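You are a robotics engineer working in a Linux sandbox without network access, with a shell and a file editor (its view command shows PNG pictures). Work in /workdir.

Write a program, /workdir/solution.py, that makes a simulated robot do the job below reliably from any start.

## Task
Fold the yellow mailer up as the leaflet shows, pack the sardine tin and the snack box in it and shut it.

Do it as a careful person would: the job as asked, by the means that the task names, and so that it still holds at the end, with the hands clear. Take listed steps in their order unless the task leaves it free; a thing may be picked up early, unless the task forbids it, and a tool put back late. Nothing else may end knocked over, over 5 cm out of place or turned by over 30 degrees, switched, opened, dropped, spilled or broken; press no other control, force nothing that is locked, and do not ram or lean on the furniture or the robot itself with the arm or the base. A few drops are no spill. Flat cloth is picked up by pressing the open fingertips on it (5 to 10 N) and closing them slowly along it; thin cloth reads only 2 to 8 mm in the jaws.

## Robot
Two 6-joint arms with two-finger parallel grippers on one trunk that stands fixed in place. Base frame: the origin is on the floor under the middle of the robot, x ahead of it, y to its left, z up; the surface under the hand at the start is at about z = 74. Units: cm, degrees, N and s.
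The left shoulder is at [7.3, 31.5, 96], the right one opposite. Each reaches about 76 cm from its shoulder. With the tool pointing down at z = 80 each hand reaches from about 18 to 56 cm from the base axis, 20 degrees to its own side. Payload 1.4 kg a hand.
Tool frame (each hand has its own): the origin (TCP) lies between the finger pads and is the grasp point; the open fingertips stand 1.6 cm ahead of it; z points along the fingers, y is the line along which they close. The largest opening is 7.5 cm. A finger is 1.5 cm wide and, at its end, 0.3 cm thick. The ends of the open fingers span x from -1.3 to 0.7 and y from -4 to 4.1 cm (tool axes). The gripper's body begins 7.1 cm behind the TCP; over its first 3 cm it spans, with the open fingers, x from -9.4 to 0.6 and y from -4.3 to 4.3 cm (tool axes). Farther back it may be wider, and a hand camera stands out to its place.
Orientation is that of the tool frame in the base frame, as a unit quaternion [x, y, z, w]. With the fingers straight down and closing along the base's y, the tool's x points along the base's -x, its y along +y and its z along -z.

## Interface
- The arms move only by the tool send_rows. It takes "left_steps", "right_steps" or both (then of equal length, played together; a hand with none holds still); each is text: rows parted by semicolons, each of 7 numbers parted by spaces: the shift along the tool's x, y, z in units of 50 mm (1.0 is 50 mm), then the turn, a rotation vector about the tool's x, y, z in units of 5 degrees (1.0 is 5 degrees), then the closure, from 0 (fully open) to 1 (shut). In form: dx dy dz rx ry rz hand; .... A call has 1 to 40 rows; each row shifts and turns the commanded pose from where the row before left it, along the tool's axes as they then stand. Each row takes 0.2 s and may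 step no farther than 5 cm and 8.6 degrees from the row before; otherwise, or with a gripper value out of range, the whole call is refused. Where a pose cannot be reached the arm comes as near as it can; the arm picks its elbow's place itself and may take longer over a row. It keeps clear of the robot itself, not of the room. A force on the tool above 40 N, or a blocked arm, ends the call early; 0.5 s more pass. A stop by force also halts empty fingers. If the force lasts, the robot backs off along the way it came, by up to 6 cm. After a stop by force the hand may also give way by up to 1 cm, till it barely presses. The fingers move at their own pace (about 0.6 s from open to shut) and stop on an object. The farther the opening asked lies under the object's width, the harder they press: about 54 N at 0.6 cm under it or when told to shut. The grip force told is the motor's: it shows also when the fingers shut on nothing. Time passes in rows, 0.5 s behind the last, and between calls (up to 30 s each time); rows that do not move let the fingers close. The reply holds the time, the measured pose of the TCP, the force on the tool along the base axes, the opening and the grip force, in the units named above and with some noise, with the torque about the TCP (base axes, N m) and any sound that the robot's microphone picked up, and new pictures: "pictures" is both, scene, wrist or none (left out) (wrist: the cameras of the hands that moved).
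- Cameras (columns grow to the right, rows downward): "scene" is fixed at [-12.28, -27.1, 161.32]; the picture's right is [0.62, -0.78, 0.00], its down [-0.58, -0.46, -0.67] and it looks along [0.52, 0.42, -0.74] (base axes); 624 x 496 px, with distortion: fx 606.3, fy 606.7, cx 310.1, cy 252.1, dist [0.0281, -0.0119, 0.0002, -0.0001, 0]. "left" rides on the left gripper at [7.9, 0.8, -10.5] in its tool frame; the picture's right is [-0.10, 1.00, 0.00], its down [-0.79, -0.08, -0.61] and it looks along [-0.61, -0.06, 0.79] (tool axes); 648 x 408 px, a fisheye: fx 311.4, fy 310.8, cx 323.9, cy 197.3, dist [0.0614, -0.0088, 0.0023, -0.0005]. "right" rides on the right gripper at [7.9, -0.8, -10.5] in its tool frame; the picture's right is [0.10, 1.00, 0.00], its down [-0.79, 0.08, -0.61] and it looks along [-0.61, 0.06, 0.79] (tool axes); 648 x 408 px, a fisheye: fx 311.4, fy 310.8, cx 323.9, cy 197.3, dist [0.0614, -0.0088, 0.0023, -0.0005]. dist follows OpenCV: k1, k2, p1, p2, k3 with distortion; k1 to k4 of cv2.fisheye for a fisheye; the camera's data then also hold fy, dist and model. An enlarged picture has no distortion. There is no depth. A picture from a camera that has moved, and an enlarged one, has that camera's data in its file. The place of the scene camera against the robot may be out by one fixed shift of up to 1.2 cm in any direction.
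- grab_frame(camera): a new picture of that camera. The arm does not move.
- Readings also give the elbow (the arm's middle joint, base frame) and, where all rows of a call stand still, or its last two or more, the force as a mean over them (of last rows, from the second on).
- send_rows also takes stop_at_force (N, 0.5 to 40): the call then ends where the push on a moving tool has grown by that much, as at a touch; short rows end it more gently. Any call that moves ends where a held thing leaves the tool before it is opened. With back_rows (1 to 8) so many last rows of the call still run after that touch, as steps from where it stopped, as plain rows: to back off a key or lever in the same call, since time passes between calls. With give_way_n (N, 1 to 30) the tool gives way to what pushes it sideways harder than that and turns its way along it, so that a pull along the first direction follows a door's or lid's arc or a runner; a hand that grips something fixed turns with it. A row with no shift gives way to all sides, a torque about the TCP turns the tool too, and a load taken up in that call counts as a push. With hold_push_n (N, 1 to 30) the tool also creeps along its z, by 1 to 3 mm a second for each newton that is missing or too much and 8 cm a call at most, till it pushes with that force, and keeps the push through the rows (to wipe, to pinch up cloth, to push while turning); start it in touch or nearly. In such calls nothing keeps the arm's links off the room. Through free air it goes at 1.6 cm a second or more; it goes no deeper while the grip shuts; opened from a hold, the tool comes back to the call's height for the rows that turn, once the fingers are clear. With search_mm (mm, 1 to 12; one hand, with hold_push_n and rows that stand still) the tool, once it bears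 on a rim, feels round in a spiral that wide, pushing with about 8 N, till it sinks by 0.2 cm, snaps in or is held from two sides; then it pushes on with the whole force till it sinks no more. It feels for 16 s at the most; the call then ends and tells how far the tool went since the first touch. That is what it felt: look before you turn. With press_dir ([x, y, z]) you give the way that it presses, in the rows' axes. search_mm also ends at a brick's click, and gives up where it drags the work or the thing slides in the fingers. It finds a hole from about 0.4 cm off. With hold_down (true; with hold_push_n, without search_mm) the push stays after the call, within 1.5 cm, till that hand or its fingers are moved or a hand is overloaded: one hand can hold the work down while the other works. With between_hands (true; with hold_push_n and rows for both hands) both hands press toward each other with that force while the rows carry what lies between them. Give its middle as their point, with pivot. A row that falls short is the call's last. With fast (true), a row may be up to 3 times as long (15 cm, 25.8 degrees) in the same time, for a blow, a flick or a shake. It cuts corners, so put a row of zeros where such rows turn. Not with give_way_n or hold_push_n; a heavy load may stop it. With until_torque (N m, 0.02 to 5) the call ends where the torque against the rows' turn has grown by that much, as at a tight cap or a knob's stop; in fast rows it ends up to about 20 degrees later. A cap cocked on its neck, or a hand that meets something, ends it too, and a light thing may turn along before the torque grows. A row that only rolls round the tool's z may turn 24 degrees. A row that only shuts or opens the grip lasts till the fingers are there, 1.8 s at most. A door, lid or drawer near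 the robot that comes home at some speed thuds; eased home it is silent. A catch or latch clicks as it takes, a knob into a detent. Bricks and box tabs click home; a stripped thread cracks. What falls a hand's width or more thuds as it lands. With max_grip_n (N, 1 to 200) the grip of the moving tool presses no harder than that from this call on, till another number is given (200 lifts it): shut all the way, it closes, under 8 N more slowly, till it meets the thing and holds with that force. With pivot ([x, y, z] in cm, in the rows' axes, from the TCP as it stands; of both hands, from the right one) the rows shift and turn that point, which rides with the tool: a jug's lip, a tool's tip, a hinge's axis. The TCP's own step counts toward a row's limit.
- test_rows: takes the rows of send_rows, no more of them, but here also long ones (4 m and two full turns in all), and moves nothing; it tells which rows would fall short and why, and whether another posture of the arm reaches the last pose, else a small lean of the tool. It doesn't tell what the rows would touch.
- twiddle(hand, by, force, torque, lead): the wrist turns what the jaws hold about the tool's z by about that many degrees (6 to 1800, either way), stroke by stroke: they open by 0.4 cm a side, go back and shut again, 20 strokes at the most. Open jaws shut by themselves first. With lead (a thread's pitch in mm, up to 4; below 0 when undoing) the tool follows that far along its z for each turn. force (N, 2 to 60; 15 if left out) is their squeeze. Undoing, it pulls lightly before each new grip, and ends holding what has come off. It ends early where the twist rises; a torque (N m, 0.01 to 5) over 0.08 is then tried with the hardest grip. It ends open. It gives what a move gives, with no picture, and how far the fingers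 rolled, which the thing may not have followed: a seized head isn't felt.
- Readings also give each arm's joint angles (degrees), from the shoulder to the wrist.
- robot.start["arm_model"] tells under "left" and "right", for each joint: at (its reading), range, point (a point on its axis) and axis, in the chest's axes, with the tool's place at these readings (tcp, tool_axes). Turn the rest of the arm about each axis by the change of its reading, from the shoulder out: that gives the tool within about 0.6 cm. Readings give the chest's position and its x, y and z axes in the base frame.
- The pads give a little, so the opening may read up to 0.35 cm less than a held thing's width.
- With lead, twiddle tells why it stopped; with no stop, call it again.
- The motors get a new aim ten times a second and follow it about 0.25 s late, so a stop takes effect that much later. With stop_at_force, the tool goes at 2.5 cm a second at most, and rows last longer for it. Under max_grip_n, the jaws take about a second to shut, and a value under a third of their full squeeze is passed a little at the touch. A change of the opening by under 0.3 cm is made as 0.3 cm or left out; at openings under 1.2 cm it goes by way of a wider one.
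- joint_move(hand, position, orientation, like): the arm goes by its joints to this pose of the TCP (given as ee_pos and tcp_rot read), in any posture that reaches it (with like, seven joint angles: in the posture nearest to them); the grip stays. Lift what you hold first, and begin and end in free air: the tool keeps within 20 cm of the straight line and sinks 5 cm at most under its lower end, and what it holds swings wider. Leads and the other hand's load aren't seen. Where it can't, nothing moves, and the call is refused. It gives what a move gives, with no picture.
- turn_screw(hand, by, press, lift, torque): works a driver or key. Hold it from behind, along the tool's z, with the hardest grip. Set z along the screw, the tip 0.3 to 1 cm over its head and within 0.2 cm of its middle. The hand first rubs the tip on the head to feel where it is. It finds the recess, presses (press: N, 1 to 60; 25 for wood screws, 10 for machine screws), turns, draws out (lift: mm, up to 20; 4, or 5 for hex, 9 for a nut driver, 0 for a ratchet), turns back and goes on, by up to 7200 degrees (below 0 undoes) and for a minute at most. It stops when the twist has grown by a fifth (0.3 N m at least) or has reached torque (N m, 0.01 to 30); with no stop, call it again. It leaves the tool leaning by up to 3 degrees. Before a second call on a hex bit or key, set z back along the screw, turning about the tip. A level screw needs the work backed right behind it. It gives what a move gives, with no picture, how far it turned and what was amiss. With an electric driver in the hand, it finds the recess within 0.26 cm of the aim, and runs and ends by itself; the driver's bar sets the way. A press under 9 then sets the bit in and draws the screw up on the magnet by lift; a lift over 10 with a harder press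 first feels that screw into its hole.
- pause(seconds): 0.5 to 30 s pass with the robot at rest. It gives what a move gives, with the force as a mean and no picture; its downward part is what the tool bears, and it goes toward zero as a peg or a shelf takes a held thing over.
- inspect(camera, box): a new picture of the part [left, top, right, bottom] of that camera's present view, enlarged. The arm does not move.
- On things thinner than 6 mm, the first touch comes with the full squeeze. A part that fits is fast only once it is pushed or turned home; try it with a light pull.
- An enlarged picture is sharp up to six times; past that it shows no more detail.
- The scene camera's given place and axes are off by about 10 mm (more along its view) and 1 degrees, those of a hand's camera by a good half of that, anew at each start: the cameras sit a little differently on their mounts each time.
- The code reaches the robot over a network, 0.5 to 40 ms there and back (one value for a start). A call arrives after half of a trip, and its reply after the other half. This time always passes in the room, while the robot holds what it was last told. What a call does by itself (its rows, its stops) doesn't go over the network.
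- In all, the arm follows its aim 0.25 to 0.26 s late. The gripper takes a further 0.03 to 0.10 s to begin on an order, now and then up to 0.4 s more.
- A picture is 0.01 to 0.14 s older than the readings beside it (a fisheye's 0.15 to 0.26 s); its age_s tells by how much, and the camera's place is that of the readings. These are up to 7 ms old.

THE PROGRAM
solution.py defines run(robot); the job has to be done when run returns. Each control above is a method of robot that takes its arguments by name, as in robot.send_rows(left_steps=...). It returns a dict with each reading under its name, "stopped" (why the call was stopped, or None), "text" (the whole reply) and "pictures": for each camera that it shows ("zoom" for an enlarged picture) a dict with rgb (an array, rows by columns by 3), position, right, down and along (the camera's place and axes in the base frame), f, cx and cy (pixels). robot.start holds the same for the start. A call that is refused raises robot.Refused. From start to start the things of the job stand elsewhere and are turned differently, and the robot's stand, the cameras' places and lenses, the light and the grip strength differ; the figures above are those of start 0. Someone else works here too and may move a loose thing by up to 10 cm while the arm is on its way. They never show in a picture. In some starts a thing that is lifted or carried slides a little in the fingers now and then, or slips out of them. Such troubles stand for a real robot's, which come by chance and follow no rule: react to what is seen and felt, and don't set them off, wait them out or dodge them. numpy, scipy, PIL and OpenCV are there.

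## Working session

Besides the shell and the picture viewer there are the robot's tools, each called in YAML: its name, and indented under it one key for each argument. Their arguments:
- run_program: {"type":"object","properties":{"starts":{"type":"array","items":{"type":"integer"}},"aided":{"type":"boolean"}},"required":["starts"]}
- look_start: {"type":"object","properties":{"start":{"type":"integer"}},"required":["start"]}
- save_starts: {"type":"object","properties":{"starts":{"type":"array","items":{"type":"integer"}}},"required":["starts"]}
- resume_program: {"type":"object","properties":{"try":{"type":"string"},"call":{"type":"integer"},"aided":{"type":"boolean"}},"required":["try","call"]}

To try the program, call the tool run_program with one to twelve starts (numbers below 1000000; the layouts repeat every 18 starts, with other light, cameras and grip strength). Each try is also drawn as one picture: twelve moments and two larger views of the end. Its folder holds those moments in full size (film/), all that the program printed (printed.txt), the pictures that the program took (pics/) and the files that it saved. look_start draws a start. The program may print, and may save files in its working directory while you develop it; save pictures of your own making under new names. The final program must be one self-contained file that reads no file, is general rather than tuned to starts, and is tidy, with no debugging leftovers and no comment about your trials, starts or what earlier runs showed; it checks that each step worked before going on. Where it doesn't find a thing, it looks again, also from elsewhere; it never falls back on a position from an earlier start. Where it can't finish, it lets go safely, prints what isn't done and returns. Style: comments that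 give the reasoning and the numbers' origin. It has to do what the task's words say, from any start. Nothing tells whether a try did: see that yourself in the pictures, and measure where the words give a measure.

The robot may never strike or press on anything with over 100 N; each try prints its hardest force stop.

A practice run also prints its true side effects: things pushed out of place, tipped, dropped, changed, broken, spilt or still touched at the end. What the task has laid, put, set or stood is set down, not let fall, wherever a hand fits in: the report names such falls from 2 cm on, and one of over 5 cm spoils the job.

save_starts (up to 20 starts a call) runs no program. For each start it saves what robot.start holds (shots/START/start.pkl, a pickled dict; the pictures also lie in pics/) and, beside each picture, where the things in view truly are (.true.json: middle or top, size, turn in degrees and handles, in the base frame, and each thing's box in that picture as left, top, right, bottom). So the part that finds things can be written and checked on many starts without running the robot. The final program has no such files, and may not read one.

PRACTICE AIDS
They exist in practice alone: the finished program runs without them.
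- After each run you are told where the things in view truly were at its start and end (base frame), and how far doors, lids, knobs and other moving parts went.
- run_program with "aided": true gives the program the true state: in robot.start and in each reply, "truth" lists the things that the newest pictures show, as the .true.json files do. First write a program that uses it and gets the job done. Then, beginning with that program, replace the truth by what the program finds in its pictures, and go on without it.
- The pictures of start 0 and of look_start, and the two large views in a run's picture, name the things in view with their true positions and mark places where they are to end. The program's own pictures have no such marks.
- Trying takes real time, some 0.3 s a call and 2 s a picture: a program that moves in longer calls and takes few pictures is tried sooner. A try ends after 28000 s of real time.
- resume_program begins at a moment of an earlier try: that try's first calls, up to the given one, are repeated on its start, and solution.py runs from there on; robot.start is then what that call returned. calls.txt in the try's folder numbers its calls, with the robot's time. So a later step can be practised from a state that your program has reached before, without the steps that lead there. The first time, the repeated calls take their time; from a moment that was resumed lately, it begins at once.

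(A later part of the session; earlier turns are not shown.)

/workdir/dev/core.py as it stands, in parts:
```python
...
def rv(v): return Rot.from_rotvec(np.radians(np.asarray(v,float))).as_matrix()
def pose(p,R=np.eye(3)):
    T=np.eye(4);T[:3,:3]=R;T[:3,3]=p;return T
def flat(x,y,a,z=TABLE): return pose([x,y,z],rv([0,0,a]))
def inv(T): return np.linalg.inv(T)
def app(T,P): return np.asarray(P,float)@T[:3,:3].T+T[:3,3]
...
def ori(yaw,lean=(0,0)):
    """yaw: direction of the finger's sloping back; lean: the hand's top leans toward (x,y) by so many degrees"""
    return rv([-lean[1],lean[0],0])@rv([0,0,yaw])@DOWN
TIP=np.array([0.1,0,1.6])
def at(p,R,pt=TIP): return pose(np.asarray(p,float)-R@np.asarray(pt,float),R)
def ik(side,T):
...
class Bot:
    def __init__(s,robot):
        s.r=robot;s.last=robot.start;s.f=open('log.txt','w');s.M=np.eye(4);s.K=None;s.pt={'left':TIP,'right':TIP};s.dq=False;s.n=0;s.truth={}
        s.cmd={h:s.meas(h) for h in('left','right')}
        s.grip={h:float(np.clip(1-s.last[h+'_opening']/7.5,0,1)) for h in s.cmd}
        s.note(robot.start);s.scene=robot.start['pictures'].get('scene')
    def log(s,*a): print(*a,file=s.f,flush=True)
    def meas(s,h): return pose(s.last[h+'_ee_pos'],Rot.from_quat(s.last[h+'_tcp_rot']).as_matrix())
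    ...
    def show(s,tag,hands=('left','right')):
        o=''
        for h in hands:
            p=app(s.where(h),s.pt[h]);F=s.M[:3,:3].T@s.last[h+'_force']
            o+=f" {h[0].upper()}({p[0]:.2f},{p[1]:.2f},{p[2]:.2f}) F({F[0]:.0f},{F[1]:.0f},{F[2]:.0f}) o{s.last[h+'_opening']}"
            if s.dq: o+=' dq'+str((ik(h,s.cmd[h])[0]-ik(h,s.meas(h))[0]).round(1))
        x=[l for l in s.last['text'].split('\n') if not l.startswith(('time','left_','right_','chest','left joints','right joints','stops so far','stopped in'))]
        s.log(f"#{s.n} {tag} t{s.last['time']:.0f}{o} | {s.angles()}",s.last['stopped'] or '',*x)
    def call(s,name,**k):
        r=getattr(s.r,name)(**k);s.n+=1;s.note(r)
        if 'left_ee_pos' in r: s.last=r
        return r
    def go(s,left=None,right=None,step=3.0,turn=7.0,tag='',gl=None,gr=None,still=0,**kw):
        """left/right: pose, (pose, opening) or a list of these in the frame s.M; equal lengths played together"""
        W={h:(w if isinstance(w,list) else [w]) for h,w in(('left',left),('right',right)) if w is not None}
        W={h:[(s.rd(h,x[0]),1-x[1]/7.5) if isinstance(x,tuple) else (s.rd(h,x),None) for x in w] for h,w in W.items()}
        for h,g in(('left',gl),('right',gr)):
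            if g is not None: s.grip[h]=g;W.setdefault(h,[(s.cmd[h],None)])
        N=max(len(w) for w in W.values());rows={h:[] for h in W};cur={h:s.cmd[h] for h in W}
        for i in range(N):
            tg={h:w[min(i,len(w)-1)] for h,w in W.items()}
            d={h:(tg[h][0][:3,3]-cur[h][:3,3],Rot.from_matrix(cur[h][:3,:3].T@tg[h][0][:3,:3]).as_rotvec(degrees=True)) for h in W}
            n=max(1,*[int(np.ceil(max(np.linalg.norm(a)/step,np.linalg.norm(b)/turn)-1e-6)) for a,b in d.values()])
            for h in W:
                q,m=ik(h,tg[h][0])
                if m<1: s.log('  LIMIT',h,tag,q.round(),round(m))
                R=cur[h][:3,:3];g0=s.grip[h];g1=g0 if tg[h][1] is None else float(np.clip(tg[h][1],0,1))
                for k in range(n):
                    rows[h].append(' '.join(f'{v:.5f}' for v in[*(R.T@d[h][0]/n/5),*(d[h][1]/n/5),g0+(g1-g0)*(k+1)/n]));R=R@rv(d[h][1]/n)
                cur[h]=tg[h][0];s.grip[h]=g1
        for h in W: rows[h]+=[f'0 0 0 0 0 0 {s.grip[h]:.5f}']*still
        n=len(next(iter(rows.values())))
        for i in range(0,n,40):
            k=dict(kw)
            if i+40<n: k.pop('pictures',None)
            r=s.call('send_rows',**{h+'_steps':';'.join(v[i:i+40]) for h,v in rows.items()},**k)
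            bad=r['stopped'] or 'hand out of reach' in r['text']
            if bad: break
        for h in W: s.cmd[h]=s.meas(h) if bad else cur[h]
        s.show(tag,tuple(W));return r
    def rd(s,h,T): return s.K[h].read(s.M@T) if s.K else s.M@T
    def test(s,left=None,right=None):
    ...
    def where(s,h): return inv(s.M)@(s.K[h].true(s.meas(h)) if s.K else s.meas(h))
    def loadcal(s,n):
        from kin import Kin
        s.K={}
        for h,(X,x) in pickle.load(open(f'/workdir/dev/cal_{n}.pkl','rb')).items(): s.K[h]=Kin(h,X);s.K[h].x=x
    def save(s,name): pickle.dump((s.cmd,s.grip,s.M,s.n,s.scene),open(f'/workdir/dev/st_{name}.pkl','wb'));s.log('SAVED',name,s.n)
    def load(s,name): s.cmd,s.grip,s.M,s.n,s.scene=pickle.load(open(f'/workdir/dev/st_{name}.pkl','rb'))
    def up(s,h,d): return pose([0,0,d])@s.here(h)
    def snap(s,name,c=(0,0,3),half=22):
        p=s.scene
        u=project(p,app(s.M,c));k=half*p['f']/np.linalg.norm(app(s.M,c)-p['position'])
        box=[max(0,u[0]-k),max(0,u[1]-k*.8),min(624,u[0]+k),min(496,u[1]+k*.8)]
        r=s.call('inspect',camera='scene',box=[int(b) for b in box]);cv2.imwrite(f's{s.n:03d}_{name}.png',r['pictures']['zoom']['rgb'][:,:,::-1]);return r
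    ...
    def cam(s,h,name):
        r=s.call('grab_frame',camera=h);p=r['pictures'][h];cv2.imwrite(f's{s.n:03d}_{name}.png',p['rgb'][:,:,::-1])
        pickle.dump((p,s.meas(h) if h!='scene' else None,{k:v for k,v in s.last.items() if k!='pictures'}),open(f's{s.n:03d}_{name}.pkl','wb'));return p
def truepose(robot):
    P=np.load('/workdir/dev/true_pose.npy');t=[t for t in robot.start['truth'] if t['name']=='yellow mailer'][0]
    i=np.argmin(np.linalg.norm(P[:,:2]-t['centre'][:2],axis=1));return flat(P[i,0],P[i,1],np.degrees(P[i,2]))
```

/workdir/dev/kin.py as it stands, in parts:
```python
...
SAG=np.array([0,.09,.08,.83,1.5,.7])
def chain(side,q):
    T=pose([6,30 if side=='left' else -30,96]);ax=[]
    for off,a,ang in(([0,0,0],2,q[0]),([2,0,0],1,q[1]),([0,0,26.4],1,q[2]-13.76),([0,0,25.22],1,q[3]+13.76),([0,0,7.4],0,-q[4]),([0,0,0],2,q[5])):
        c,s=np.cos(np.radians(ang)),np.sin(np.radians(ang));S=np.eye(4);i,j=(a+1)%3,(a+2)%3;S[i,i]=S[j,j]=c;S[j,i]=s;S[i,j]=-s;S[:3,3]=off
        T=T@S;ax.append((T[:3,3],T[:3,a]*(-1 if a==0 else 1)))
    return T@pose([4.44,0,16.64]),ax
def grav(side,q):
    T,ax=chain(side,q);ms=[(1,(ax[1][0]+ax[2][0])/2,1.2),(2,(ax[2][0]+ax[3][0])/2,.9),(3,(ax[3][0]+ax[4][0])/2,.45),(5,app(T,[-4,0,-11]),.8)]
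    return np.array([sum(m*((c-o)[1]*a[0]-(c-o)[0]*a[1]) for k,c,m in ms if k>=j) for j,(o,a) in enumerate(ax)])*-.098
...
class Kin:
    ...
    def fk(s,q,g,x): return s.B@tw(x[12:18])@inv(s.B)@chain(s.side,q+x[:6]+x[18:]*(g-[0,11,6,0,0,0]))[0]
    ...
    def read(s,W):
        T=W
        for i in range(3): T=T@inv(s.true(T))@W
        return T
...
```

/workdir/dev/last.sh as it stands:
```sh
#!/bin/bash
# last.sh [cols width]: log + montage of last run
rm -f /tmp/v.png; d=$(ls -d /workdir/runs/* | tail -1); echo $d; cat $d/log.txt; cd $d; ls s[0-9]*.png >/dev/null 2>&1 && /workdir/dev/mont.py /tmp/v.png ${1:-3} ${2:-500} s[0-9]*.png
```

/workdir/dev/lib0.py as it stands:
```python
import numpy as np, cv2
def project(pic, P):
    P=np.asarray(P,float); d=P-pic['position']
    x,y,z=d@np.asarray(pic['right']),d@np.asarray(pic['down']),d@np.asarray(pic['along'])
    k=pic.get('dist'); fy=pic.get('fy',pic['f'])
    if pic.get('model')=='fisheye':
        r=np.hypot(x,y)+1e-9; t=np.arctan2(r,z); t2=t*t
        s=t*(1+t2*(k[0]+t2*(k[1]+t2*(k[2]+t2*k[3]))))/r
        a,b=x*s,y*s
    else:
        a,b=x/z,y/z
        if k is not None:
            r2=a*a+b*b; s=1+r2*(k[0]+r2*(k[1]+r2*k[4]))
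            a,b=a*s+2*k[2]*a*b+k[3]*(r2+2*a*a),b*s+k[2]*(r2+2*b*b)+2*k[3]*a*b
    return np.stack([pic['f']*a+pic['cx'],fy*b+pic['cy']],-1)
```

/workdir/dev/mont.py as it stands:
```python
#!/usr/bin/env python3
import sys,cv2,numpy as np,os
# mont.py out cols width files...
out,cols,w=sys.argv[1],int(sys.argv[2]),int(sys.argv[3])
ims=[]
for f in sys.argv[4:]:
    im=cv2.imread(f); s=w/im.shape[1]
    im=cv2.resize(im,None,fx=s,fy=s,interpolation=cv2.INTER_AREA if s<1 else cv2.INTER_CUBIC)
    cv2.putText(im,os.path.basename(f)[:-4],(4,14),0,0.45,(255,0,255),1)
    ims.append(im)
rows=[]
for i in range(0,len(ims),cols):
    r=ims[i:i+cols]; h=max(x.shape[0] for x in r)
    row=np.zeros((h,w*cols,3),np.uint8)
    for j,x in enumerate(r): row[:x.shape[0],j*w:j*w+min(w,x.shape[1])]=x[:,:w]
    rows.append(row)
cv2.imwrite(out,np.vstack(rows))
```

```bash
cd /workdir && head -c 600 runs/027_start15/calls.txt; echo; grep -l dq runs/*/log.txt; grep dq runs/02[0-9]*/log.txt | cut -c1-200 | head -30
```

```text
1 4.0 s send_rows
2 5.4 s send_rows
3 10.9 s send_rows
4 13.1 s send_rows
5 14.3 s send_rows
6 15.8 s send_rows
7 21.3 s send_rows
8 24.0 s send_rows
9 25.2 s send_rows
10 26.7 s send_rows
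11 28.6 s send_rows
12 30.9 s send_rows
13 32.1 s send_rows
14 33.7 s send_rows
15 35.6 s send_rows
16 37.7 s send_rows
17 38.4 s send_rows
18 39.9 s send_rows
19 41.3 s send_rows
20 42.8 s send_rows
21 45.5 s send_rows
22 46.8 s send_rows
23 48.3 s send_rows
24 49.8 s send_rows
25 50.9 s send_rows
26 51.6 s send_rows
27 52.3 s send_rows
28 53.9 s send_rows
29 54.6 s send_rows
30 56.0 s send_rows
31 57.5 s s
runs/015_start15/log.txt
runs/016_start15/log.txt
runs/018_start15/log.txt
runs/019_start15/log.txt
runs/020_start15/log.txt
runs/021_start15/log.txt
runs/022_start15/log.txt
runs/020_start15/log.txt:#1  t4 R(-12.34,-3.94,1.32) F(3,2,-0) o7.5 dq[ 0.1  0.2 -0.1  0.4  0.2 -0.3] |  M=[41.2, 0.2, 74.1],9,t0 
runs/020_start15/log.txt:#2 press t6 R(-12.41,-3.95,-0.28) F(-6,-1,25) o7.5 dq[-0.2  6.   2.  -8.7  1.1 -0.8] |  M=[41.3, 0.2, 74.2],9,t0 
runs/020_start15/log.txt:#3 close t11 R(-12.45,-3.96,-0.27) F(-6,0,26) o7.01 dq[-0.4  6.   2.  -8.8  1.3 -0.8] |  M=[41.1, 0.2, 74.2],9,t0 
runs/020_start15/log.txt:#4 a10 t12 R(-12.33,-3.96,1.09) F(-7,-0,22) o6.97 dq[-0.9  5.5  1.3 -6.9  2.4 -1.4] | FW=12 M=[41.1, 0.2, 74.1],9,t0 
runs/020_start15/log.txt:#5 a16 t14 R(-11.75,-3.89,1.64) F(-3,2,19) o5.42 dq[-0.3  4.9  1.8 -6.1  1.7 -1. ] | FW=2 M=[41.2, 0.2, 74.2],9,t0 
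runs/020_start15/log.txt:#6 a22 t14 R(-11.17,-3.72,2.01) F(-3,-2,14) o4.06 dq[-0.3  4.5  1.8 -4.7  1.6 -0.8] | FW=2 M=[41.1, 0.2, 74.2],9,t0 
runs/020_start15/log.txt:#7 a28 t15 R(-10.65,-3.81,2.36) F(-1,0,13) o3.04 dq[-0.   4.3  1.4 -3.5  1.7 -0.7] | FW=2 M=[40.9, 0.2, 74.1],9,t0 
runs/020_start15/log.txt:#9 open t16 R(-12.22,-3.70,3.68) F(-1,1,16) o7.38 dq[-0.3  4.5  1.7 -7.5 -0.6 -1.3] | FW=3 M=[40.9, 0.2, 74.2],9,t0 
runs/020_start15/log.txt:#10 pause t20 L(-0.45,52.94,19.53) F(0,1,0) o7.5 dq[ 0.  -0.   0.1 -0.  -0.   0. ] R(-12.22,-3.70,3.68) F(-1,0,16) o7.38 dq[-0.3  4.5  1.7 -7.5 -0.6 -1.3] | FW=3 M=[40.9, 0.2,
runs/021_start15/log.txt:#1  t4 R(-12.36,-4.04,1.30) F(0,0,2) o7.5 dq[ 0.2 -0.1  0.3 -0.1  0.1 -0.2] |  M=[41.2, 0.2, 74.1],9,t0 
runs/021_start15/log.txt:#2 press t6 R(-12.35,-4.05,-0.27) F(-5,-2,26) o7.5 dq[-0.2  5.9  2.1 -8.9  1.3 -0.6] |  M=[41.3, 0.2, 74.2],9,t0 
runs/021_start15/log.txt:#3 close t11 R(-12.55,-4.09,-0.27) F(-6,0,26) o6.7 dq[-0.6  5.9  2.  -9.1  1.8 -0.9] |  M=[41.1, 0.2, 74.2],9,t0 
runs/021_start15/log.txt:#4 a0 t12 R(-12.54,-4.11,-0.15) F(-6,1,25) o6.67 dq[-1.1  5.8  1.6 -8.3  3.  -1.5] | FW=1 M=[41.1, 0.2, 74.2],9,t0 
runs/021_start15/log.txt:#6 a2 t13 R(-12.56,-4.09,0.06) F(-8,1,24) o6.67 dq[-1.3  5.7  1.4 -7.8  3.2 -1.6] | FW=3 M=[41.1, 0.2, 74.2],9,t0 
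runs/021_start15/log.txt:#7 a4 t14 R(-12.54,-4.10,0.38) F(-8,1,22) o6.67 dq[-1.3  5.4  1.9 -8.3  3.2 -1.5] | FW=5 M=[41.1, 0.2, 74.2],9,t0 
runs/021_start15/log.txt:#8 a6 t15 R(-12.51,-4.06,0.61) F(-6,-0,21) o6.67 dq[-1.2  5.3  1.9 -8.1  3.  -1.6] | FW=8 M=[41.1, 0.2, 74.2],9,t0 
runs/021_start15/log.txt:#10 a8 t16 R(-12.45,-4.05,0.87) F(-7,0,22) o6.67 dq[-1.1  5.3  1.8 -7.7  2.9 -1.5] | FW=10 M=[41.1, 0.2, 74.1],9,t0 
runs/021_start15/log.txt:#11 a10 t17 R(-12.45,-4.06,1.13) F(-6,-0,19) o6.54 dq[-1.   4.9  2.2 -8.2  2.6 -1.4] | FW=12 M=[41.1, 0.2, 74.1],9,t0 
runs/021_start15/log.txt:#13 a12 t19 R(-12.67,-4.01,1.45) F(-0,2,19) o5.98 dq[-0.8  5.   1.9 -8.1  1.6 -1.6] | FW=14 M=[41.1, 0.2, 74.1],9,t0 
runs/022_start15/log.txt:#1 a14 t20 R(-12.13,-4.05,1.51) F(-5,0,18) o5.92 dq[-0.8  4.9  1.7 -7.7  1.7 -1.7] | FW=16 M=[41.1, 0.2, 74.1],9,t0 
runs/022_start15/log.txt:#2 a16 t20 R(-12.07,-4.07,1.73) F(-4,0,17) o5.92 dq[-0.9  4.9  1.5 -7.4  1.9 -1.7] | FW=18 M=[41.1, 0.2, 74.1],9,t0 
runs/022_start15/log.txt:#3 a18 t21 R(-12.00,-4.04,1.95) F(-4,-1,17) o5.92 dq[-0.9  4.7  1.6 -7.3  1.9 -1.8] | FW=20 M=[41.1, 0.2, 74.1],9,t0 
runs/022_start15/log.txt:#4 a20 t22 R(-11.91,-4.04,2.15) F(-5,-1,18) o5.92 dq[-0.7  4.7  1.4 -7.   1.5 -1.6] | FW=22 M=[41.1, 0.2, 74.1],9,t0 
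runs/022_start15/log.txt:#5 a23 t22 R(-11.81,-4.05,2.45) F(-6,-1,16) o5.92 dq[-0.6  4.8  1.  -6.5  1.4 -1.5] | FW=25 M=[41.1, 0.2, 74.1],9,t0 
runs/022_start15/log.txt:#6 a26 t23 R(-11.63,-4.02,2.74) F(-3,0,15) o5.92 dq[-0.6  5.   0.4 -5.8  1.2 -1.5] | FW=28 M=[41.1, 0.2, 74.1],9,t0 
runs/022_start15/log.txt:#7 a30 t24 R(-11.39,-4.01,3.21) F(-2,0,14) o5.83 dq[-0.4  4.1  1.5 -6.7  0.9 -1.2] | FW=33 M=[41.1, 0.2, 74.1],9,t0 
runs/022_start15/log.txt:#8 a35 t25 R(-10.96,-3.69,3.71) F(6,3,0) o5.83 dq[0. 0. 0. 0. 0. 0.] | FW=12 M=[41.9, 0.4, 74.2],8,t0 stopped in row 1 (right hand): the force on the tool passed its limit at 
runs/022_start15/log.txt:#10 open t26 R(-11.00,-3.68,4.06) F(-7,-4,1) o7.5 dq[ 0.1  0.6 -0.3 -0.2 -0.5  0.5] | FW=11 M=[42.2, 0.7, 74.2],10,t0  stops so far: 1, the hardest at 40 N
runs/022_start15/log.txt:#11 pause t30 L(-0.45,52.95,19.53) F(-0,-0,-0) o7.5 dq[ 0. -0.  0. -0. -0.  0.] R(-10.98,-3.70,4.05) F(-3,-2,2) o7.5 dq[ 0.2  0.5 -0.3 -0.3 -0.5  0.5] | FW=11 M=[42.2, 0.7, 74
```

```bash
cd /workdir/dev && python3 - <<'E'
import pickle
for n in range(18):
    s=pickle.load(open(f'/workdir/shots/{n}/start.pkl','rb'))
    print(n,s['chest position'],s['left_ee_pos'],s['right_ee_pos'],s['pictures']['left']['f'],end=' | ')
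E
python3 - <<'E'
import re
s=open('/workdir/dev/core.py').read()
s=s.replace("        s.show(tag,tuple(W));return r\n","""        if not bad:
            for h in W: s.rec.append((h,tag,s.cmd[h],s.meas(h),s.last[h+'_force'],s.last[h+'_moment']))
            pickle.dump(s.rec,open('rec.pkl','wb'))
        s.show(tag,tuple(W));return r
    def settle(s,h,T,o=None,tag='',**kw):
        s.go(**{h:T if o is None else (T,o)},tag=tag,**kw)
        D=inv(s.where(h))@T
        if np.linalg.norm(app(D,TIP)-TIP)>.1 or np.degrees(Rot.from_matrix(D[:3,:3]).magnitude())>.7: s.cmd[h]=s.meas(h);s.go(**{h:T},tag='fix')
    def box(s):
        t=s.truth['yellow mailer'];s.M=flat(*t['centre'][:2],t['yaw']+90)
""").replace("s.n=0;s.truth={}","s.n=0;s.truth={};s.rec=[]")
s+='''
S=np.diag([1.,-1,1,1])
def mir(T,h): return T if h=='left' else S@T@S
'''
open('/workdir/dev/core.py','w').write(s)
E
cat > exp.py <<'E'
from box import *
def run(robot):
    b=Bot(robot);b.loadcal(15);b.M=truepose(robot);b.dq=True;h='left'
    b.go(left=[at([0,20,16],ori(-60)),at([0,2,8],ori(-30))],right=at([-5,-38,18],ori(20)),tag='over')
    R=ori(-30)
    b.settle(h,at([0,0,1],R),7.5)
    for z in(-1,-2): b.go(left=at([0,0,z],R),step=1,tag='press')
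    M0=b.M;goal=flat(35,0,30);D=inv(M0)@goal
    b.go(left=D@at([0,0,-2],R),step=1,turn=2,tag='drag',still=2)
    b.go(left=b.up(h,5),tag='up');b.cam(h,'a');b.box()
    y=3;IN=[.1,-3.75,1.6]
    b.pt[h]=IN
    b.log(app(at([0,0,0],ori(-90)),IN))
    b.settle(h,at([-5.45,y,1.2],ori(-90,(-2,0)),IN),7.5)
    b.go(left=at([-5.45,y,-3.5],ori(-90,(-2,0)),IN),step=1,tag='press')
    b.snap('p');b.save('a')
E
echo
```

```text
0 [0.01, -0.0, 96.0] [25.68, 59.08, 95.34] [29.85, -40.48, 94.69] 311.4 | 1 [-0.01, 0.02, 96.01] [28.24, 43.28, 100.56] [23.88, -49.34, 101.75] 311.4 | 2 [0.0, -0.01, 96.01] [27.89, 43.6, 97.23] [23.97, -48.58, 98.11] 311.4 | 3 [-0.0, -0.01, 96.0] [34.71, 50.02, 95.17] [24.58, -48.08, 99.62] 311.4 | 4 [-0.01, -0.02, 95.99] [27.98, 44.28, 95.0] [30.15, -55.48, 95.24] 311.4 | 5 [-0.02, -0.0, 96.01] [30.09, 39.05, 94.95] [29.69, -26.02, 98.69] 311.4 | 6 [-0.0, -0.0, 95.99] [30.61, 13.28, 101.17] [33.71, -51.04, 95.11] 311.4 | 7 [-0.01, 0.01, 96.0] [28.09, 44.18, 97.07] [24.31, -48.49, 98.46] 311.4 | 8 [-0.0, 0.01, 96.0] [28.68, 56.63, 95.29] [28.58, -42.81, 100.93] 311.4 | 9 [0.01, -0.01, 96.0] [32.83, 21.86, 98.88] [32.45, -7.79, 95.03] 311.4 | 10 [0.0, 0.01, 96.01] [30.63, 54.43, 95.32] [27.65, -44.8, 97.4] 311.4 | 11 [-0.01, 0.01, 96.0] [25.52, 58.88, 95.65] [27.07, -2.84, 95.67] 311.4 | 12 [0.01, 0.0, 96.01] [29.88, 14.94, 99.53] [25.57, -46.62, 100.81] 311.4 | 13 [-0.01, -0.0, 95.99] [35.06, 17.77, 95.15] [31.58, -10.7, 95.17] 311.4 | 14 [0.0, 0.01, 96.0] [27.31, -0.92, 95.23] [32.97, -32.5, 95.17] 311.4 | 15 [0.0, -0.01, 95.99] [32.47, 53.12, 95.13] [26.36, -45.8, 101.02] 311.4 | 16 [-0.0, 0.0, 96.0] [29.0, 56.49, 95.22] [35.69, -47.99, 95.01] 311.4 | 17 [-0.01, 0.0, 96.0] [36.08, 15.69, 95.12] [31.35, -54.25, 95.12] 311.4 | 
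```

run_program:
  starts: [15]
  aided: true

```text
start 15: the program ran to its end; ended at 18 s after 12 calls; force stops 0; side effects: mailer is still touched; picture: runs/030_start15/film.png
truly, at the start (base frame, cm): yellow mailer middle [41.2, 0.2, 74.1], turned -81.0 degrees; sardine tin middle [54.1, 31.5, 75.0], turned -29.0 degrees; yellow mailer inside top [41.6, 0.2, 74.3], turned -81.0 degrees; snack box middle [59.5, -28.3, 75.0], turned 142.0 degrees; saltine stack middle [50.2, 48.2, 78.3], turned -83.0 degrees; tomato paste can middle [50.2, 57.0, 78.3], turned -83.0 degrees; saltine stack middle [59.0, 57.0, 78.3], turned -97.0 degrees; salsa jar middle [59.0, 48.2, 78.0], turned -97.0 degrees; drying sachet pack middle [54.2, -51.0, 79.2], turned -83.0 degrees; storage caddy middle [56.2, 74.5, 77.0], turned -90.0 degrees; yellow mailer left inner wall middle [38.1, 20.4, 74.1], turned to 0.0 degrees (shut 90.0, open 0.0); tomato paste can middle [67.8, 48.2, 78.3], turned -97.0 degrees; salsa jar middle [67.8, 57.0, 78.0], turned -83.0 degrees; yellow mailer right inner wall middle [44.4, -20.0, 74.1], turned to 0.0 degrees (shut 90.0, open 0.0); yellow mailer left wall top middle [38.6, 17.0, 74.1], turned to 0.0 degrees (shut 90.0, open 0.0); yellow mailer right front ear middle [34.1, -13.8, 74.1], turned to -0.0 degrees (shut 90.0, open 0.0)
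truly, at the end (base frame, cm): yellow mailer middle [38.7, -0.6, 74.2], turned -78.0 degrees; sardine tin middle [54.1, 31.5, 75.0], turned -29.0 degrees; yellow mailer inside top [39.1, -0.5, 74.3], turned -78.0 degrees; snack box middle [59.5, -28.3, 75.0], turned 142.0 degrees; yellow mailer front wall middle [29.6, -2.5, 74.2], turned to 0.0 degrees (shut 90.0, open 0.0); yellow mailer left outer wall middle [35.9, 12.7, 74.2], turned to 0.0 degrees (shut 90.0, open 0.0); yellow mailer back wall middle [47.8, 1.4, 74.2], turned to 0.0 degrees (shut 90.0, open 0.0); yellow mailer left front ear middle [27.1, 10.0, 74.2], turned to 0.0 degrees (shut 90.0, open 0.0); yellow mailer left wall top middle [35.2, 16.1, 74.2], turned to -0.0 degrees (shut 90.0, open 0.0); yellow mailer left back ear middle [45.0, 13.8, 74.2], turned to 0.0 degrees (shut 90.0, open 0.0); yellow mailer right outer wall middle [41.5, -13.8, 74.2], turned to 0.0 degrees (shut 90.0, open 0.0); yellow mailer right front ear middle [32.3, -14.9, 74.2], turned to 0.0 degrees (shut 90.0, open 0.0); yellow mailer left inner wall middle [34.5, 19.4, 74.2], turned to -0.0 degrees (shut 90.0, open 0.0); yellow mailer right back ear middle [50.3, -11.1, 74.2], turned to 0.0 degrees (shut 90.0, open 0.0); yellow mailer right wall top middle [42.2, -17.2, 74.2], turned to 0.0 degrees (shut 90.0, open 0.0); yellow mailer lid middle [56.7, 3.2, 74.2], turned to -0.0 degrees (shut 90.0, open 0.0)
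truly, parts that move: yellow mailer left inner wall turns from 90 (shut) to 0 (open) degrees: 0 at the start, 0 to 0 on the way, -0 at the end; yellow mailer right inner wall turns from 90 (shut) to 0 (open) degrees: 0 at the start, 0 to 0 on the way, 0 at the end; yellow mailer left wall top turns from 90 (shut) to 0 (open) degrees: 0 at the start, 0 to 0 on the way, -0 at the end; yellow mailer right front ear turns from 90 (shut) to 0 (open) degrees: -0 at the start, -0 to -0 on the way, 0 at the end; yellow mailer back wall turns from 90 (shut) to 0 (open) degrees: -0 at the start, -0 to -0 on the way, 0 at the end; yellow mailer front wall turns from 90 (shut) to 0 (open) degrees: 0 at the start, 0 to 0 on the way, 0 at the end; yellow mailer left outer wall turns from 90 (shut) to 0 (open) degrees: 0 at the start, 0 to 0 on the way, 0 at the end; yellow mailer left back ear turns from 90 (shut) to 0 (open) degrees: 0 at the start, 0 to 0 on the way, 0 at the end
```

```bash
cd /workdir/dev && ./last.sh 2 600
```

```text
/workdir/runs/030_start15
#1 over t5 L(0.05,1.94,8.10) F(-5,7,-1) o7.5 dq[ 0.1  0.   0.3 -0.1 -0.1 -0.2] R(-5.08,-37.97,18.05) F(-1,0,0) o7.5 dq[-0.   0.3 -0.3  0.2  0.2 -0.4] |  M=[41.2, 0.2, 74.1],9,t0 
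#2  t6 L(-0.10,0.15,1.20) F(0,-0,1) o7.5 dq[ 0.   1.1 -1.7  0.9 -0.1 -0.2] |  M=[41.2, 0.2, 74.1],9,t0 
#3 fix t7 L(0.08,-0.07,0.98) F(-2,2,0) o7.5 dq[-0.  -0.2  0.3 -0.   0.   0.2] |  M=[41.2, 0.2, 74.1],9,t0 
#4 press t8 L(0.14,-0.17,0.36) F(-1,2,4) o7.5 dq[-0.   1.2  0.9 -1.8  0.   0.2] |  M=[41.3, 0.2, 74.1],9,t0 
#5 press t9 L(0.18,-0.17,0.29) F(-6,9,10) o7.5 dq[-0.1  1.8  2.  -3.6  0.   0.1] |  M=[41.3, 0.2, 74.1],9,t0 
#6 drag t12 L(-2.57,-1.04,0.49) F(4,0,8) o7.5 dq[-0.8  2.1  3.4  1.3 -3.5 -0.9] |  M=[38.9, -0.6, 74.1],12,t0 
#7 up t13 L(-5.97,0.90,2.38) F(1,-1,-2) o7.5 dq[-0.  -1.4  1.1 -0.4 -0.7 -0.2] |  M=[38.7, -0.6, 74.2],12,t0 
[-3.75000000e+00 -8.32667268e-16  0.00000000e+00]
#9  t16 L(-5.33,2.93,0.80) F(0,2,0) o7.5 dq[-0.2 -1.4  1.6 -0.9  0.   0.3] |  M=[38.7, -0.6, 74.2],12,t0 
#10 fix t16 L(-5.35,2.84,1.28) F(4,-6,-2) o7.5 dq[-0.  -0.1  0.5 -0.2  0.  -0. ] |  M=[38.7, -0.6, 74.2],12,t0 
#11 press t18 L(-5.33,2.65,0.26) F(-3,4,15) o7.5 dq[ 0.   4.6  1.1 -5.1  0.  -0.1] |  M=[38.7, -0.6, 74.2],12,t0 
SAVED a 12
```

```bash
cd /workdir/dev && cat > fitk.py <<'E'
from kin import *
import sys,glob
np.set_printoptions(suppress=True,linewidth=200,precision=2)
def jac(side,q):
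    T,ax=chain(side,q);return np.array([np.r_[np.cross(a,T[:3,3]-o)/100,a] for o,a in ax]).T
if __name__=='__main__':
  A=[];B=[]
  for f in glob.glob('../runs/*/rec.pkl'):
    for h,tag,C,T,F,Mo in pickle.load(open(f,'rb')):
        q=ik(h,T)[0];dq=ik(h,C)[0]-q;tau=-jac(h,q).T@np.r_[F,Mo];A.append(dq);B.append(tau)
        if len(sys.argv)>1: print(tag,dq,tau)
  A=np.array(A);B=np.array(B);print('Nm/rad',np.degrees((A*B).sum(0)/(A*A).sum(0)))
E
python3 fitk.py 1
```

```text
over [ 0.08  0.01  0.26 -0.11 -0.14 -0.17] [-0.23 -1.22 -2.45 -2.03 -0.11 -0.17]
over [-0.04  0.3  -0.33  0.17  0.15 -0.42] [-0.06  0.15 -0.05 -0.14 -0.01 -0.02]
 [ 0.02  1.13 -1.7   0.88 -0.08 -0.23] [-0.05  0.45  0.28  0.04  0.   -0.04]
fix [-0.04 -0.16  0.29 -0.02  0.02  0.17] [ 0.27 -0.52 -0.92 -0.72  0.05 -0.07]
press [-0.02  1.2   0.92 -1.75  0.    0.18] [ 0.04  1.42  0.19 -0.68 -0.06 -0.03]
press [-0.08  1.77  1.97 -3.63  0.02  0.12] [-0.66  2.34 -1.13 -2.75 -0.1  -0.21]
drag [-0.77  2.12  3.4   1.34 -3.48 -0.94] [-1.29  3.69  2.45  0.43 -0.69 -0.17]
up [-0.01 -1.42  1.07 -0.4  -0.72 -0.23] [-0.06 -0.5   0.27  0.53 -0.16 -0.03]
 [-0.16 -1.45  1.55 -0.86  0.04  0.34] [-0.54 -0.14 -0.46 -0.34 -0.18  0.01]
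fix [-0.   -0.13  0.49 -0.2   0.   -0.01] [ 0.17  0.39  2.08  1.75  0.12 -0.13]
press [ 0.02  4.63  1.13 -5.11  0.04 -0.08] [ 0.02  4.79  1.02 -1.71  0.04  0.1 ]
Nm/rad [99.32 59.34 15.55 25.59 11.39  6.96]
```

```bash
cd /workdir/dev && cat > bot.py <<'E'
from box import *
from kin import Kin,chain,grav,SAG
GIVE=np.degrees(1/np.array([80,80,80,10,10,10.]))
FLEX=np.array([0,.09,.08,.83,1.5,.7])
SIDE={'left':1,'right':-1};OTHER={'left':'right','right':'left'}
def angle(A,B): return np.degrees(Rot.from_matrix(A[:3,:3].T@B[:3,:3]).magnitude())
class Way:
    def __init__(s,T,gap=None,force=None,pt=TIP,torque=None): s.T,s.gap,s.force,s.pt,s.torque=T,gap,force,np.array(pt,float),torque
    def on(s,h):
        if h=='left': return s
        m=np.array([1,-1,1]);return Way(S@s.T@S,s.gap,None if s.force is None else m*s.force,m*s.pt,None if s.torque is None else -m*s.torque)
def way(p,R,gap=None,force=None,pt=TIP): return Way(at(p,R,pt),gap,force,pt)
class Rig(Bot):
    def command(s,h,w):
        T=s.K[h].read(s.M@w.T)
        if w.force is None: return T
        q=ik(h,T)[0];T0,ax=chain(h,q);p=app(T0,w.pt);F=s.M[:3,:3]@w.force
        tau=np.array([a@np.cross(p-o,F)/100 for o,a in ax])
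        if w.torque is not None: tau+=np.array([a@s.M[:3,:3]@w.torque for o,a in ax])
        return chain(h,q+(GIVE+FLEX)*tau)[0]@inv(T0)@T
    def where(s,h):
        T=s.meas(h);q=ik(h,T)[0];dq=ik(h,s.cmd[h])[0]-q;dq[:3]=0
        return inv(s.M)@s.K[h].fk(q-dq*FLEX/GIVE,grav(h,q),s.K[h].x)
    def move(s,h,ways,mirror=True,**k): return s.both({h:ways},mirror,**k)
    def both(s,W,mirror=True,**k):
        a={}
        for h,ws in W.items():
            ws=[(w.on(h) if mirror else w) for w in(ws if isinstance(ws,list) else [ws])];s.pt[h]=ws[-1].pt
            a[h]=[s.command(h,w) if w.gap is None else (s.command(h,w),w.gap) for w in ws]
        return s.go(**a,**k)
    def rd(s,h,T): return T
    def place(s,h,ways,tol=.1,mirror=True,**k):
        s.move(h,ways,mirror,**k);w=ways[-1] if isinstance(ways,list) else ways;v=w.on(h) if mirror else w
        for i in range(2):
            T=s.where(h)
            if np.linalg.norm(app(T,v.pt)-app(v.T,v.pt))<tol and angle(T,v.T)<.8: break
            C=s.command(h,v);s.cmd[h]=s.meas(h)@pose([0,0,0]);s.go(**{h:C},tag='fix');
    def at(s,h): return mir(s.where(h),h)
    def lift(s,h,d,gap=None,**k):
        T=s.at(h);return s.move(h,[Way(pose([0,0,z])@T,gap) for z in(.3,d)],**k)
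    def jaw(s,h,gap,**k): return s.go(**{'g'+h[0]:1-gap/7.5},**k)
E
cat > exp.py <<'E'
from bot import *
def run(robot):
    b=Rig(robot);b.load('a');b.loadcal(15);b.dq=True;h='left'
    y=3;IN=np.array([.65,-3.75,1.6]);la=12
    O=lambda t:rv([0,t,0])@rv([-la,0,0])@ori(-90)
    b.lift(h,2,tag='up')
    b.place(h,way([-5.45,y,1.0],O(-3),7.5,pt=IN))
    b.move(h,[way([-5.45,y,.3],O(-3),pt=IN),way([-5.45,y,.3],O(-3),force=[0,0,-20],pt=IN)],step=1,tag='press')
    for rnd in range(3):
        b.jaw(h,0,max_grip_n=20,tag='close');o=b.last[h+'_opening'];P=[.65,-o/2,1.6];b.pt[h]=P
        x=app(b.at(h),P)[0]
        for t in(10,20,30,40,50):
            b.move(h,[way([x,y,.3],O(u),force=[0,0,-np.interp(u,[0,25,45],[20,20,12])],pt=P) for u in(t-5,t)],turn=3,tag=f't{t}')
        b.snap('tilt',(-8,0,3),18)
        b.call('pause',seconds=4)
        b.move(h,[way([x,y,.3],O(u),g,force=[0,0,-10],pt=[.65,-g/2,1.6]) for u,g in((45,o+.8),(30,7.5),(15,7.5),(-3,7.5))],turn=5,tag='back')
        b.move(h,way([-5.45,y,.3],O(-3),force=[0,0,-20],pt=IN),tag='press')
        b.snap('back',(-8,0,3),18)
E
echo
```

```text
(no output)
```

resume_program:
  try: "030_start15"
  call: 12
  aided: true

```text
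start 15: the program ran to its end; ended at 84 s after 38 calls; force stops 3, the hardest at 42 N; side effects: none; picture: runs/031_start15/film.png
truly, at the start (base frame, cm): yellow mailer middle [41.2, 0.2, 74.1], turned -81.0 degrees; sardine tin middle [54.1, 31.5, 75.0], turned -29.0 degrees; yellow mailer inside top [41.6, 0.2, 74.3], turned -81.0 degrees; snack box middle [59.5, -28.3, 75.0], turned 142.0 degrees; saltine stack middle [50.2, 48.2, 78.3], turned -83.0 degrees; tomato paste can middle [50.2, 57.0, 78.3], turned -83.0 degrees; saltine stack middle [59.0, 57.0, 78.3], turned -97.0 degrees; salsa jar middle [59.0, 48.2, 78.0], turned -97.0 degrees; drying sachet pack middle [54.2, -51.0, 79.2], turned -83.0 degrees; storage caddy middle [56.2, 74.5, 77.0], turned -90.0 degrees; yellow mailer left inner wall middle [38.1, 20.4, 74.1], turned to 0.0 degrees (shut 90.0, open 0.0); tomato paste can middle [67.8, 48.2, 78.3], turned -97.0 degrees; salsa jar middle [67.8, 57.0, 78.0], turned -83.0 degrees; yellow mailer right inner wall middle [44.4, -20.0, 74.1], turned to 0.0 degrees (shut 90.0, open 0.0); yellow mailer left wall top middle [38.6, 17.0, 74.1], turned to 0.0 degrees (shut 90.0, open 0.0); yellow mailer right front ear middle [34.1, -13.8, 74.1], turned to -0.0 degrees (shut 90.0, open 0.0)
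truly, at the end (base frame, cm): yellow mailer middle [50.4, -4.0, 74.2], turned -84.0 degrees; sardine tin middle [54.1, 31.5, 75.0], turned -29.0 degrees; yellow mailer inside top [50.8, -3.9, 74.3], turned -84.0 degrees; snack box middle [62.6, -30.8, 75.0], turned 144.0 degrees; yellow mailer front wall middle [41.2, -4.9, 74.2], turned to 0.0 degrees (shut 90.0, open 0.0); yellow mailer left front ear middle [40.0, 7.8, 74.2], turned to 0.2 degrees (shut 90.0, open 0.0); yellow mailer left outer wall middle [49.1, 9.5, 74.2], turned to 0.0 degrees (shut 90.0, open 0.0); yellow mailer left wall top middle [48.7, 13.0, 74.2], turned to -0.0 degrees (shut 90.0, open 0.0); yellow mailer right front ear middle [42.5, -17.5, 74.2], turned to 0.4 degrees (shut 90.0, open 0.0); yellow mailer left inner wall middle [48.4, 16.4, 74.2], turned to 0.0 degrees (shut 90.0, open 0.0); yellow mailer right outer wall middle [51.7, -17.4, 74.2], turned to 0.0 degrees (shut 90.0, open 0.0); yellow mailer back wall middle [59.7, -3.0, 74.2], turned to -0.0 degrees (shut 90.0, open 0.0); yellow mailer left back ear middle [58.3, 9.6, 74.2], turned to 0.0 degrees (shut 90.0, open 0.0); drying sachet pack middle [54.2, -51.0, 79.2], turned -83.0 degrees; yellow mailer right wall top middle [52.1, -20.9, 74.2], turned to 0.2 degrees (shut 90.0, open 0.0); yellow mailer right inner wall middle [52.4, -24.3, 74.2], turned to 0.1 degrees (shut 90.0, open 0.0)
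truly, parts that move: yellow mailer left inner wall turns from 90 (shut) to 0 (open) degrees: 0 at the start, 0 to 0 on the way, 0 at the end; yellow mailer right inner wall turns from 90 (shut) to 0 (open) degrees: 0 at the start, 0 to 0.2 on the way, 0.1 at the end; yellow mailer left wall top turns from 90 (shut) to 0 (open) degrees: 0 at the start, 0 to 0 on the way, -0 at the end; yellow mailer right front ear turns from 90 (shut) to 0 (open) degrees: -0 at the start, -0 to 0.4 on the way, 0.4 at the end; yellow mailer back wall turns from 90 (shut) to 0 (open) degrees: -0 at the start, -0 to -0 on the way, -0 at the end; yellow mailer front wall turns from 90 (shut) to 0 (open) degrees: 0 at the start, 0 to 0.1 on the way, 0 at the end; yellow mailer left outer wall turns from 90 (shut) to 0 (open) degrees: 0 at the start, 0 to 0.1 on the way, 0 at the end; yellow mailer left back ear turns from 90 (shut) to 0 (open) degrees: 0 at the start, 0 to 0.1 on the way, 0 at the end
```

```bash
cd /workdir/dev && ./last.sh 3 450
```

```text
/workdir/runs/031_start15
#13 up t19 L(-1.86,3.02,2.35) F(1,-2,-1) o7.5 dq[ 0.1  0.2 -0.6  0.4  0.   0. ] |  M=[38.7, -0.6, 74.2],12,t0 
#14  t20 L(-5.56,2.89,1.09) F(-2,1,0) o7.5 dq[ 0.4  0.2 -0.1  0.  -0.4  0.1] |  M=[38.7, -0.6, 74.2],12,t0 
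#15 fix t21 L(-5.47,2.96,1.10) F(-0,-1,-1) o7.5 dq[-0.1  0.3 -0.3  0.2  0.3 -0.2] |  M=[38.7, -0.6, 74.2],12,t0 
#16 fix t22 L(-5.46,2.98,1.11) F(-0,1,1) o7.5 dq[-0.   0.2 -0.1 -0.   0.2 -0.2] |  M=[38.7, -0.6, 74.2],12,t0 
#17 press t24 L(-5.82,2.94,0.15) F(-1,1,21) o7.5 dq[ 0.1  5.5  3.8 -0.4  2.6  0.7] |  M=[38.7, -0.5, 74.2],12,t0 
#18 close t30 L(-7.24,3.22,0.12) F(-4,-3,22) o0.0 dq[ 1.   5.4  3.7 -1.9  3.6  0.9] |  M=[39.0, -0.4, 74.1],12,t0 
#19 t10 t32 L(-3.46,3.13,0.14) F(-2,1,20) o0.0 dq[ 0.1  5.9  3.5 -1.8  1.9  0.7] |  M=[39.0, -0.4, 74.1],12,t0 
#20 t20 t32 L(-3.65,3.18,0.26) F(-1,1,20) o0.0 dq[ 0.2  5.7  3.5 -6.   4.6  2. ] |  M=[39.0, -0.4, 74.1],12,t0 
#21 t30 t34 L(-3.71,3.09,0.42) F(-2,2,20) o0.0 dq[ 0.2  5.7  1.9 -8.2  6.3  2.9] |  M=[39.0, -0.4, 74.1],12,t0 
#22 t40 t35 L(-3.59,3.00,0.57) F(-2,2,15) o0.0 dq[ 0.1  4.1  2.1 -9.9  6.   2.7] |  M=[39.0, -0.4, 74.1],12,t0 
  LIMIT left t50 [-33.  97.  14.  92. -35.  55.] -17
#23 t50 t36 L(2.81,-3.64,1.43) F(-6,10,26) o0.0 dq[0. 0. 0. 0. 0. 0.] |  M=[43.9, -4.4, 74.1],12,t0  left hand out of reach, approached as far as the arm can: row 4 (row 4: joint 4 at its end (1 is at the shoulder); short by 1.1 cm and 2.0 degrees)
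#26 back t44 L(-6.39,2.20,-0.53) F(-5,-9,29) o7.5 dq[ 2.1  2.   0.9  0.3  6.1 -4.8] |  M=[43.8, -3.0, 74.2],9,t0 
#27 press t45 L(-6.21,1.34,0.40) F(-3,4,3) o7.47 dq[0. 0. 0. 0. 0. 0.] |  M=[43.7, -3.1, 74.2],10,t0 stopped in row 2 (left hand): the force on the tool passed its limit at 42 N (the readings are from after the stop); the commanded pose is now the measured one
#29 close t50 L(-6.21,1.73,0.37) F(-0,0,4) o0.0 dq[ 0.2 -0.4  0.7 -1.4 -0.9 -0.3] |  M=[44.4, -3.0, 74.2],9,t0 
#30 t10 t53 L(-2.89,1.28,-0.03) F(-4,-3,23) o0.0 dq[1.  5.9 3.2 1.1 3.7 0.9] |  M=[44.4, -3.0, 74.2],9,t0 
#31 t20 t54 L(-3.06,1.12,0.16) F(-2,-1,22) o0.0 dq[ 0.9  6.2  2.6 -2.4  7.2  2.5] |  M=[44.4, -3.0, 74.2],9,t0 
#32 t30 t55 L(-3.07,1.08,0.35) F(-2,-3,22) o0.0 dq[ 0.9  5.8  1.9 -5.5  9.   3.5] |  M=[44.4, -3.0, 74.2],9,t0 
#33 t40 t56 L(-2.90,0.92,0.47) F(-3,-3,18) o0.0 dq[ 0.6  5.3 -0.  -5.6  9.4  3.6] |  M=[44.4, -3.0, 74.2],9,t0 
  LIMIT left t50 [-32.  96.  14.  93. -35.  55.] -48
#34 t50 t57 L(-2.07,0.40,0.57) F(-5,5,1) o0.0 dq[0. 0. 0. 0. 0. 0.] |  M=[44.4, -3.0, 74.2],9,t0 stopped in row 4 (left hand): the force on the tool passed its limit at 40 N (the readings are from after the stop); the commanded pose is now the measured one left hand out of reach, approached as far as the arm can: row 3 (row 3: joint 4 at its end (1 is at the shoulder); short by 1.6 cm and 2.0 degrees)
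#37 back t65 L(-2.56,2.85,0.01) F(1,-2,11) o7.5 dq[ 0.3  2.8  1.6  0.5  1.2 -1.2] |  M=[48.6, -2.3, 74.2],6,t0 
#38 press t66 L(-2.84,2.94,-0.15) F(3,-1,21) o7.47 dq[-1.   5.7  3.   3.7 -1.  -1.9] |  M=[48.6, -2.3, 74.2],6,t0 
#40 close t71 L(-5.03,3.73,-0.41) F(-3,-2,21) o2.11 dq[ 0.8  5.5  2.6  0.9 -0.4 -2.3] |  M=[48.6, -2.3, 74.2],6,t0 
#41 t10 t73 L(-1.60,3.52,0.16) F(-2,2,24) o0.0 dq[ 0.2  6.4  3.1 -2.4  0.7 -0.3] |  M=[48.5, -2.3, 74.2],6,t0 
#42 t20 t74 L(-1.75,3.59,0.44) F(-3,1,24) o0.0 dq[ 0.4  6.7  3.  -6.8  3.   1.1] |  M=[48.5, -2.3, 74.2],6,t0 
#43 t30 t75 L(-1.79,3.49,0.77) F(-4,2,23) o0.0 dq[ 0.1  6.4  2.4 -9.9  4.8  1.9] |  M=[48.5, -2.3, 74.2],6,t0 
#44 t40 t76 L(-1.70,3.26,1.06) F(-6,3,20) o0.0 dq[ -0.    4.9   2.9 -11.1   4.6   2.1] |  M=[48.5, -2.3, 74.2],6,t0 
  LIMIT left t50 [-32.  96.  14.  89. -32.  53.] -17
  LIMIT left t50 [-32.  96.  14.  93. -35.  56.] -75
#45 t50 t77 L(-1.02,2.46,1.17) F(1,-2,1) o0.0 dq[0. 0. 0. 0. 0. 0.] |  M=[49.0, -2.8, 74.2],6,t0 stopped in row 2 (left hand): the force on the tool passed its limit at 40 N (the readings are from after the stop); the commanded pose is now the measured one left hand out of reach, approached as far as the arm can: row 2 (row 2: the arm can't take that pose from this posture; short by 0.9 cm and 3.0 degrees)
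  LIMIT left back [-32.  96.  14.  91. -33.  53.] -26
#48 back t83 L(-0.26,-0.54,3.34) F(-14,13,15) o0.87 dq[0. 0. 0. 0. 0. 0.] |  M=[50.4, -4.0, 74.2],6,t0  left hand out of reach, approached as far as the arm can: row 1 (row 1: joint 4 at its end (1 is at the shoulder); short by 0.6 cm and 1.0 degrees)
#49 press t84 L(-6.65,3.01,-1.08) F(1,-9,22) o7.47 dq[ 0.4  5.   1.1  2.9  5.2 -3.8] |  M=[50.4, -4.0, 74.2],6,t0 
```

```bash
cd /workdir/dev && sed -i "s/if m<1: s.log('  LIMIT',h,tag,q.round(),round(m))/if m<0.5: raise Exception(f'LIMIT {h} {tag} {q.round()} {m:.0f}')/" core.py && cat > exp.py <<'E'
from bot import *
def run(robot):
    b=Rig(robot);b.load('a');b.loadcal(15);h='left'
    y=3
    b.lift(h,2,tag='up')
    for la,ts in((0,(5,10,20,28)),(18,(10,20,30,40,50)),(18,(20,40,50))):
        b.box();IN=np.array([.65 if la else .1,-3.75,1.6])
        O=lambda t:rv([0,t,0])@rv([-la,0,0])@ori(-90)
        b.place(h,way([-5.4,y,1.0],O(-2.5),7.5,pt=IN),tag='over')
        b.move(h,[way([-5.4,y,.3],O(-2.5),pt=IN),way([-5.4,y,.3],O(-2.5),force=[0,0,-25],pt=IN)],step=1,tag='press')
        b.jaw(h,4,max_grip_n=12,tag='close');o=b.last[h+'_opening'];P=[IN[0],-o/2,1.6];b.pt[h]=P
        x=app(b.at(h),P)[0];b.log('x',x)
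        for t in ts:
            b.move(h,way([x,y,.3],O(t),force=[0,0,-np.interp(t,[0,25,45],[25,22,15])],pt=P),turn=3,tag=f't{t}')
        b.snap('tilt',(-8,0,3),18)
        b.call('pause',seconds=4)
        b.move(h,[way([x,y,.3],O(u),g,force=[0,0,-10],pt=[IN[0],-g/2,1.6]) for u,g in((t-5,min(7.5,o+.8)),(t/2,7.5),(0,7.5))],turn=5,tag='back')
        b.move(h,way([x,y,.3],O(0),pt=IN),tag='ease')
    b.save('b')
E
echo
```

```text
(no output)
```

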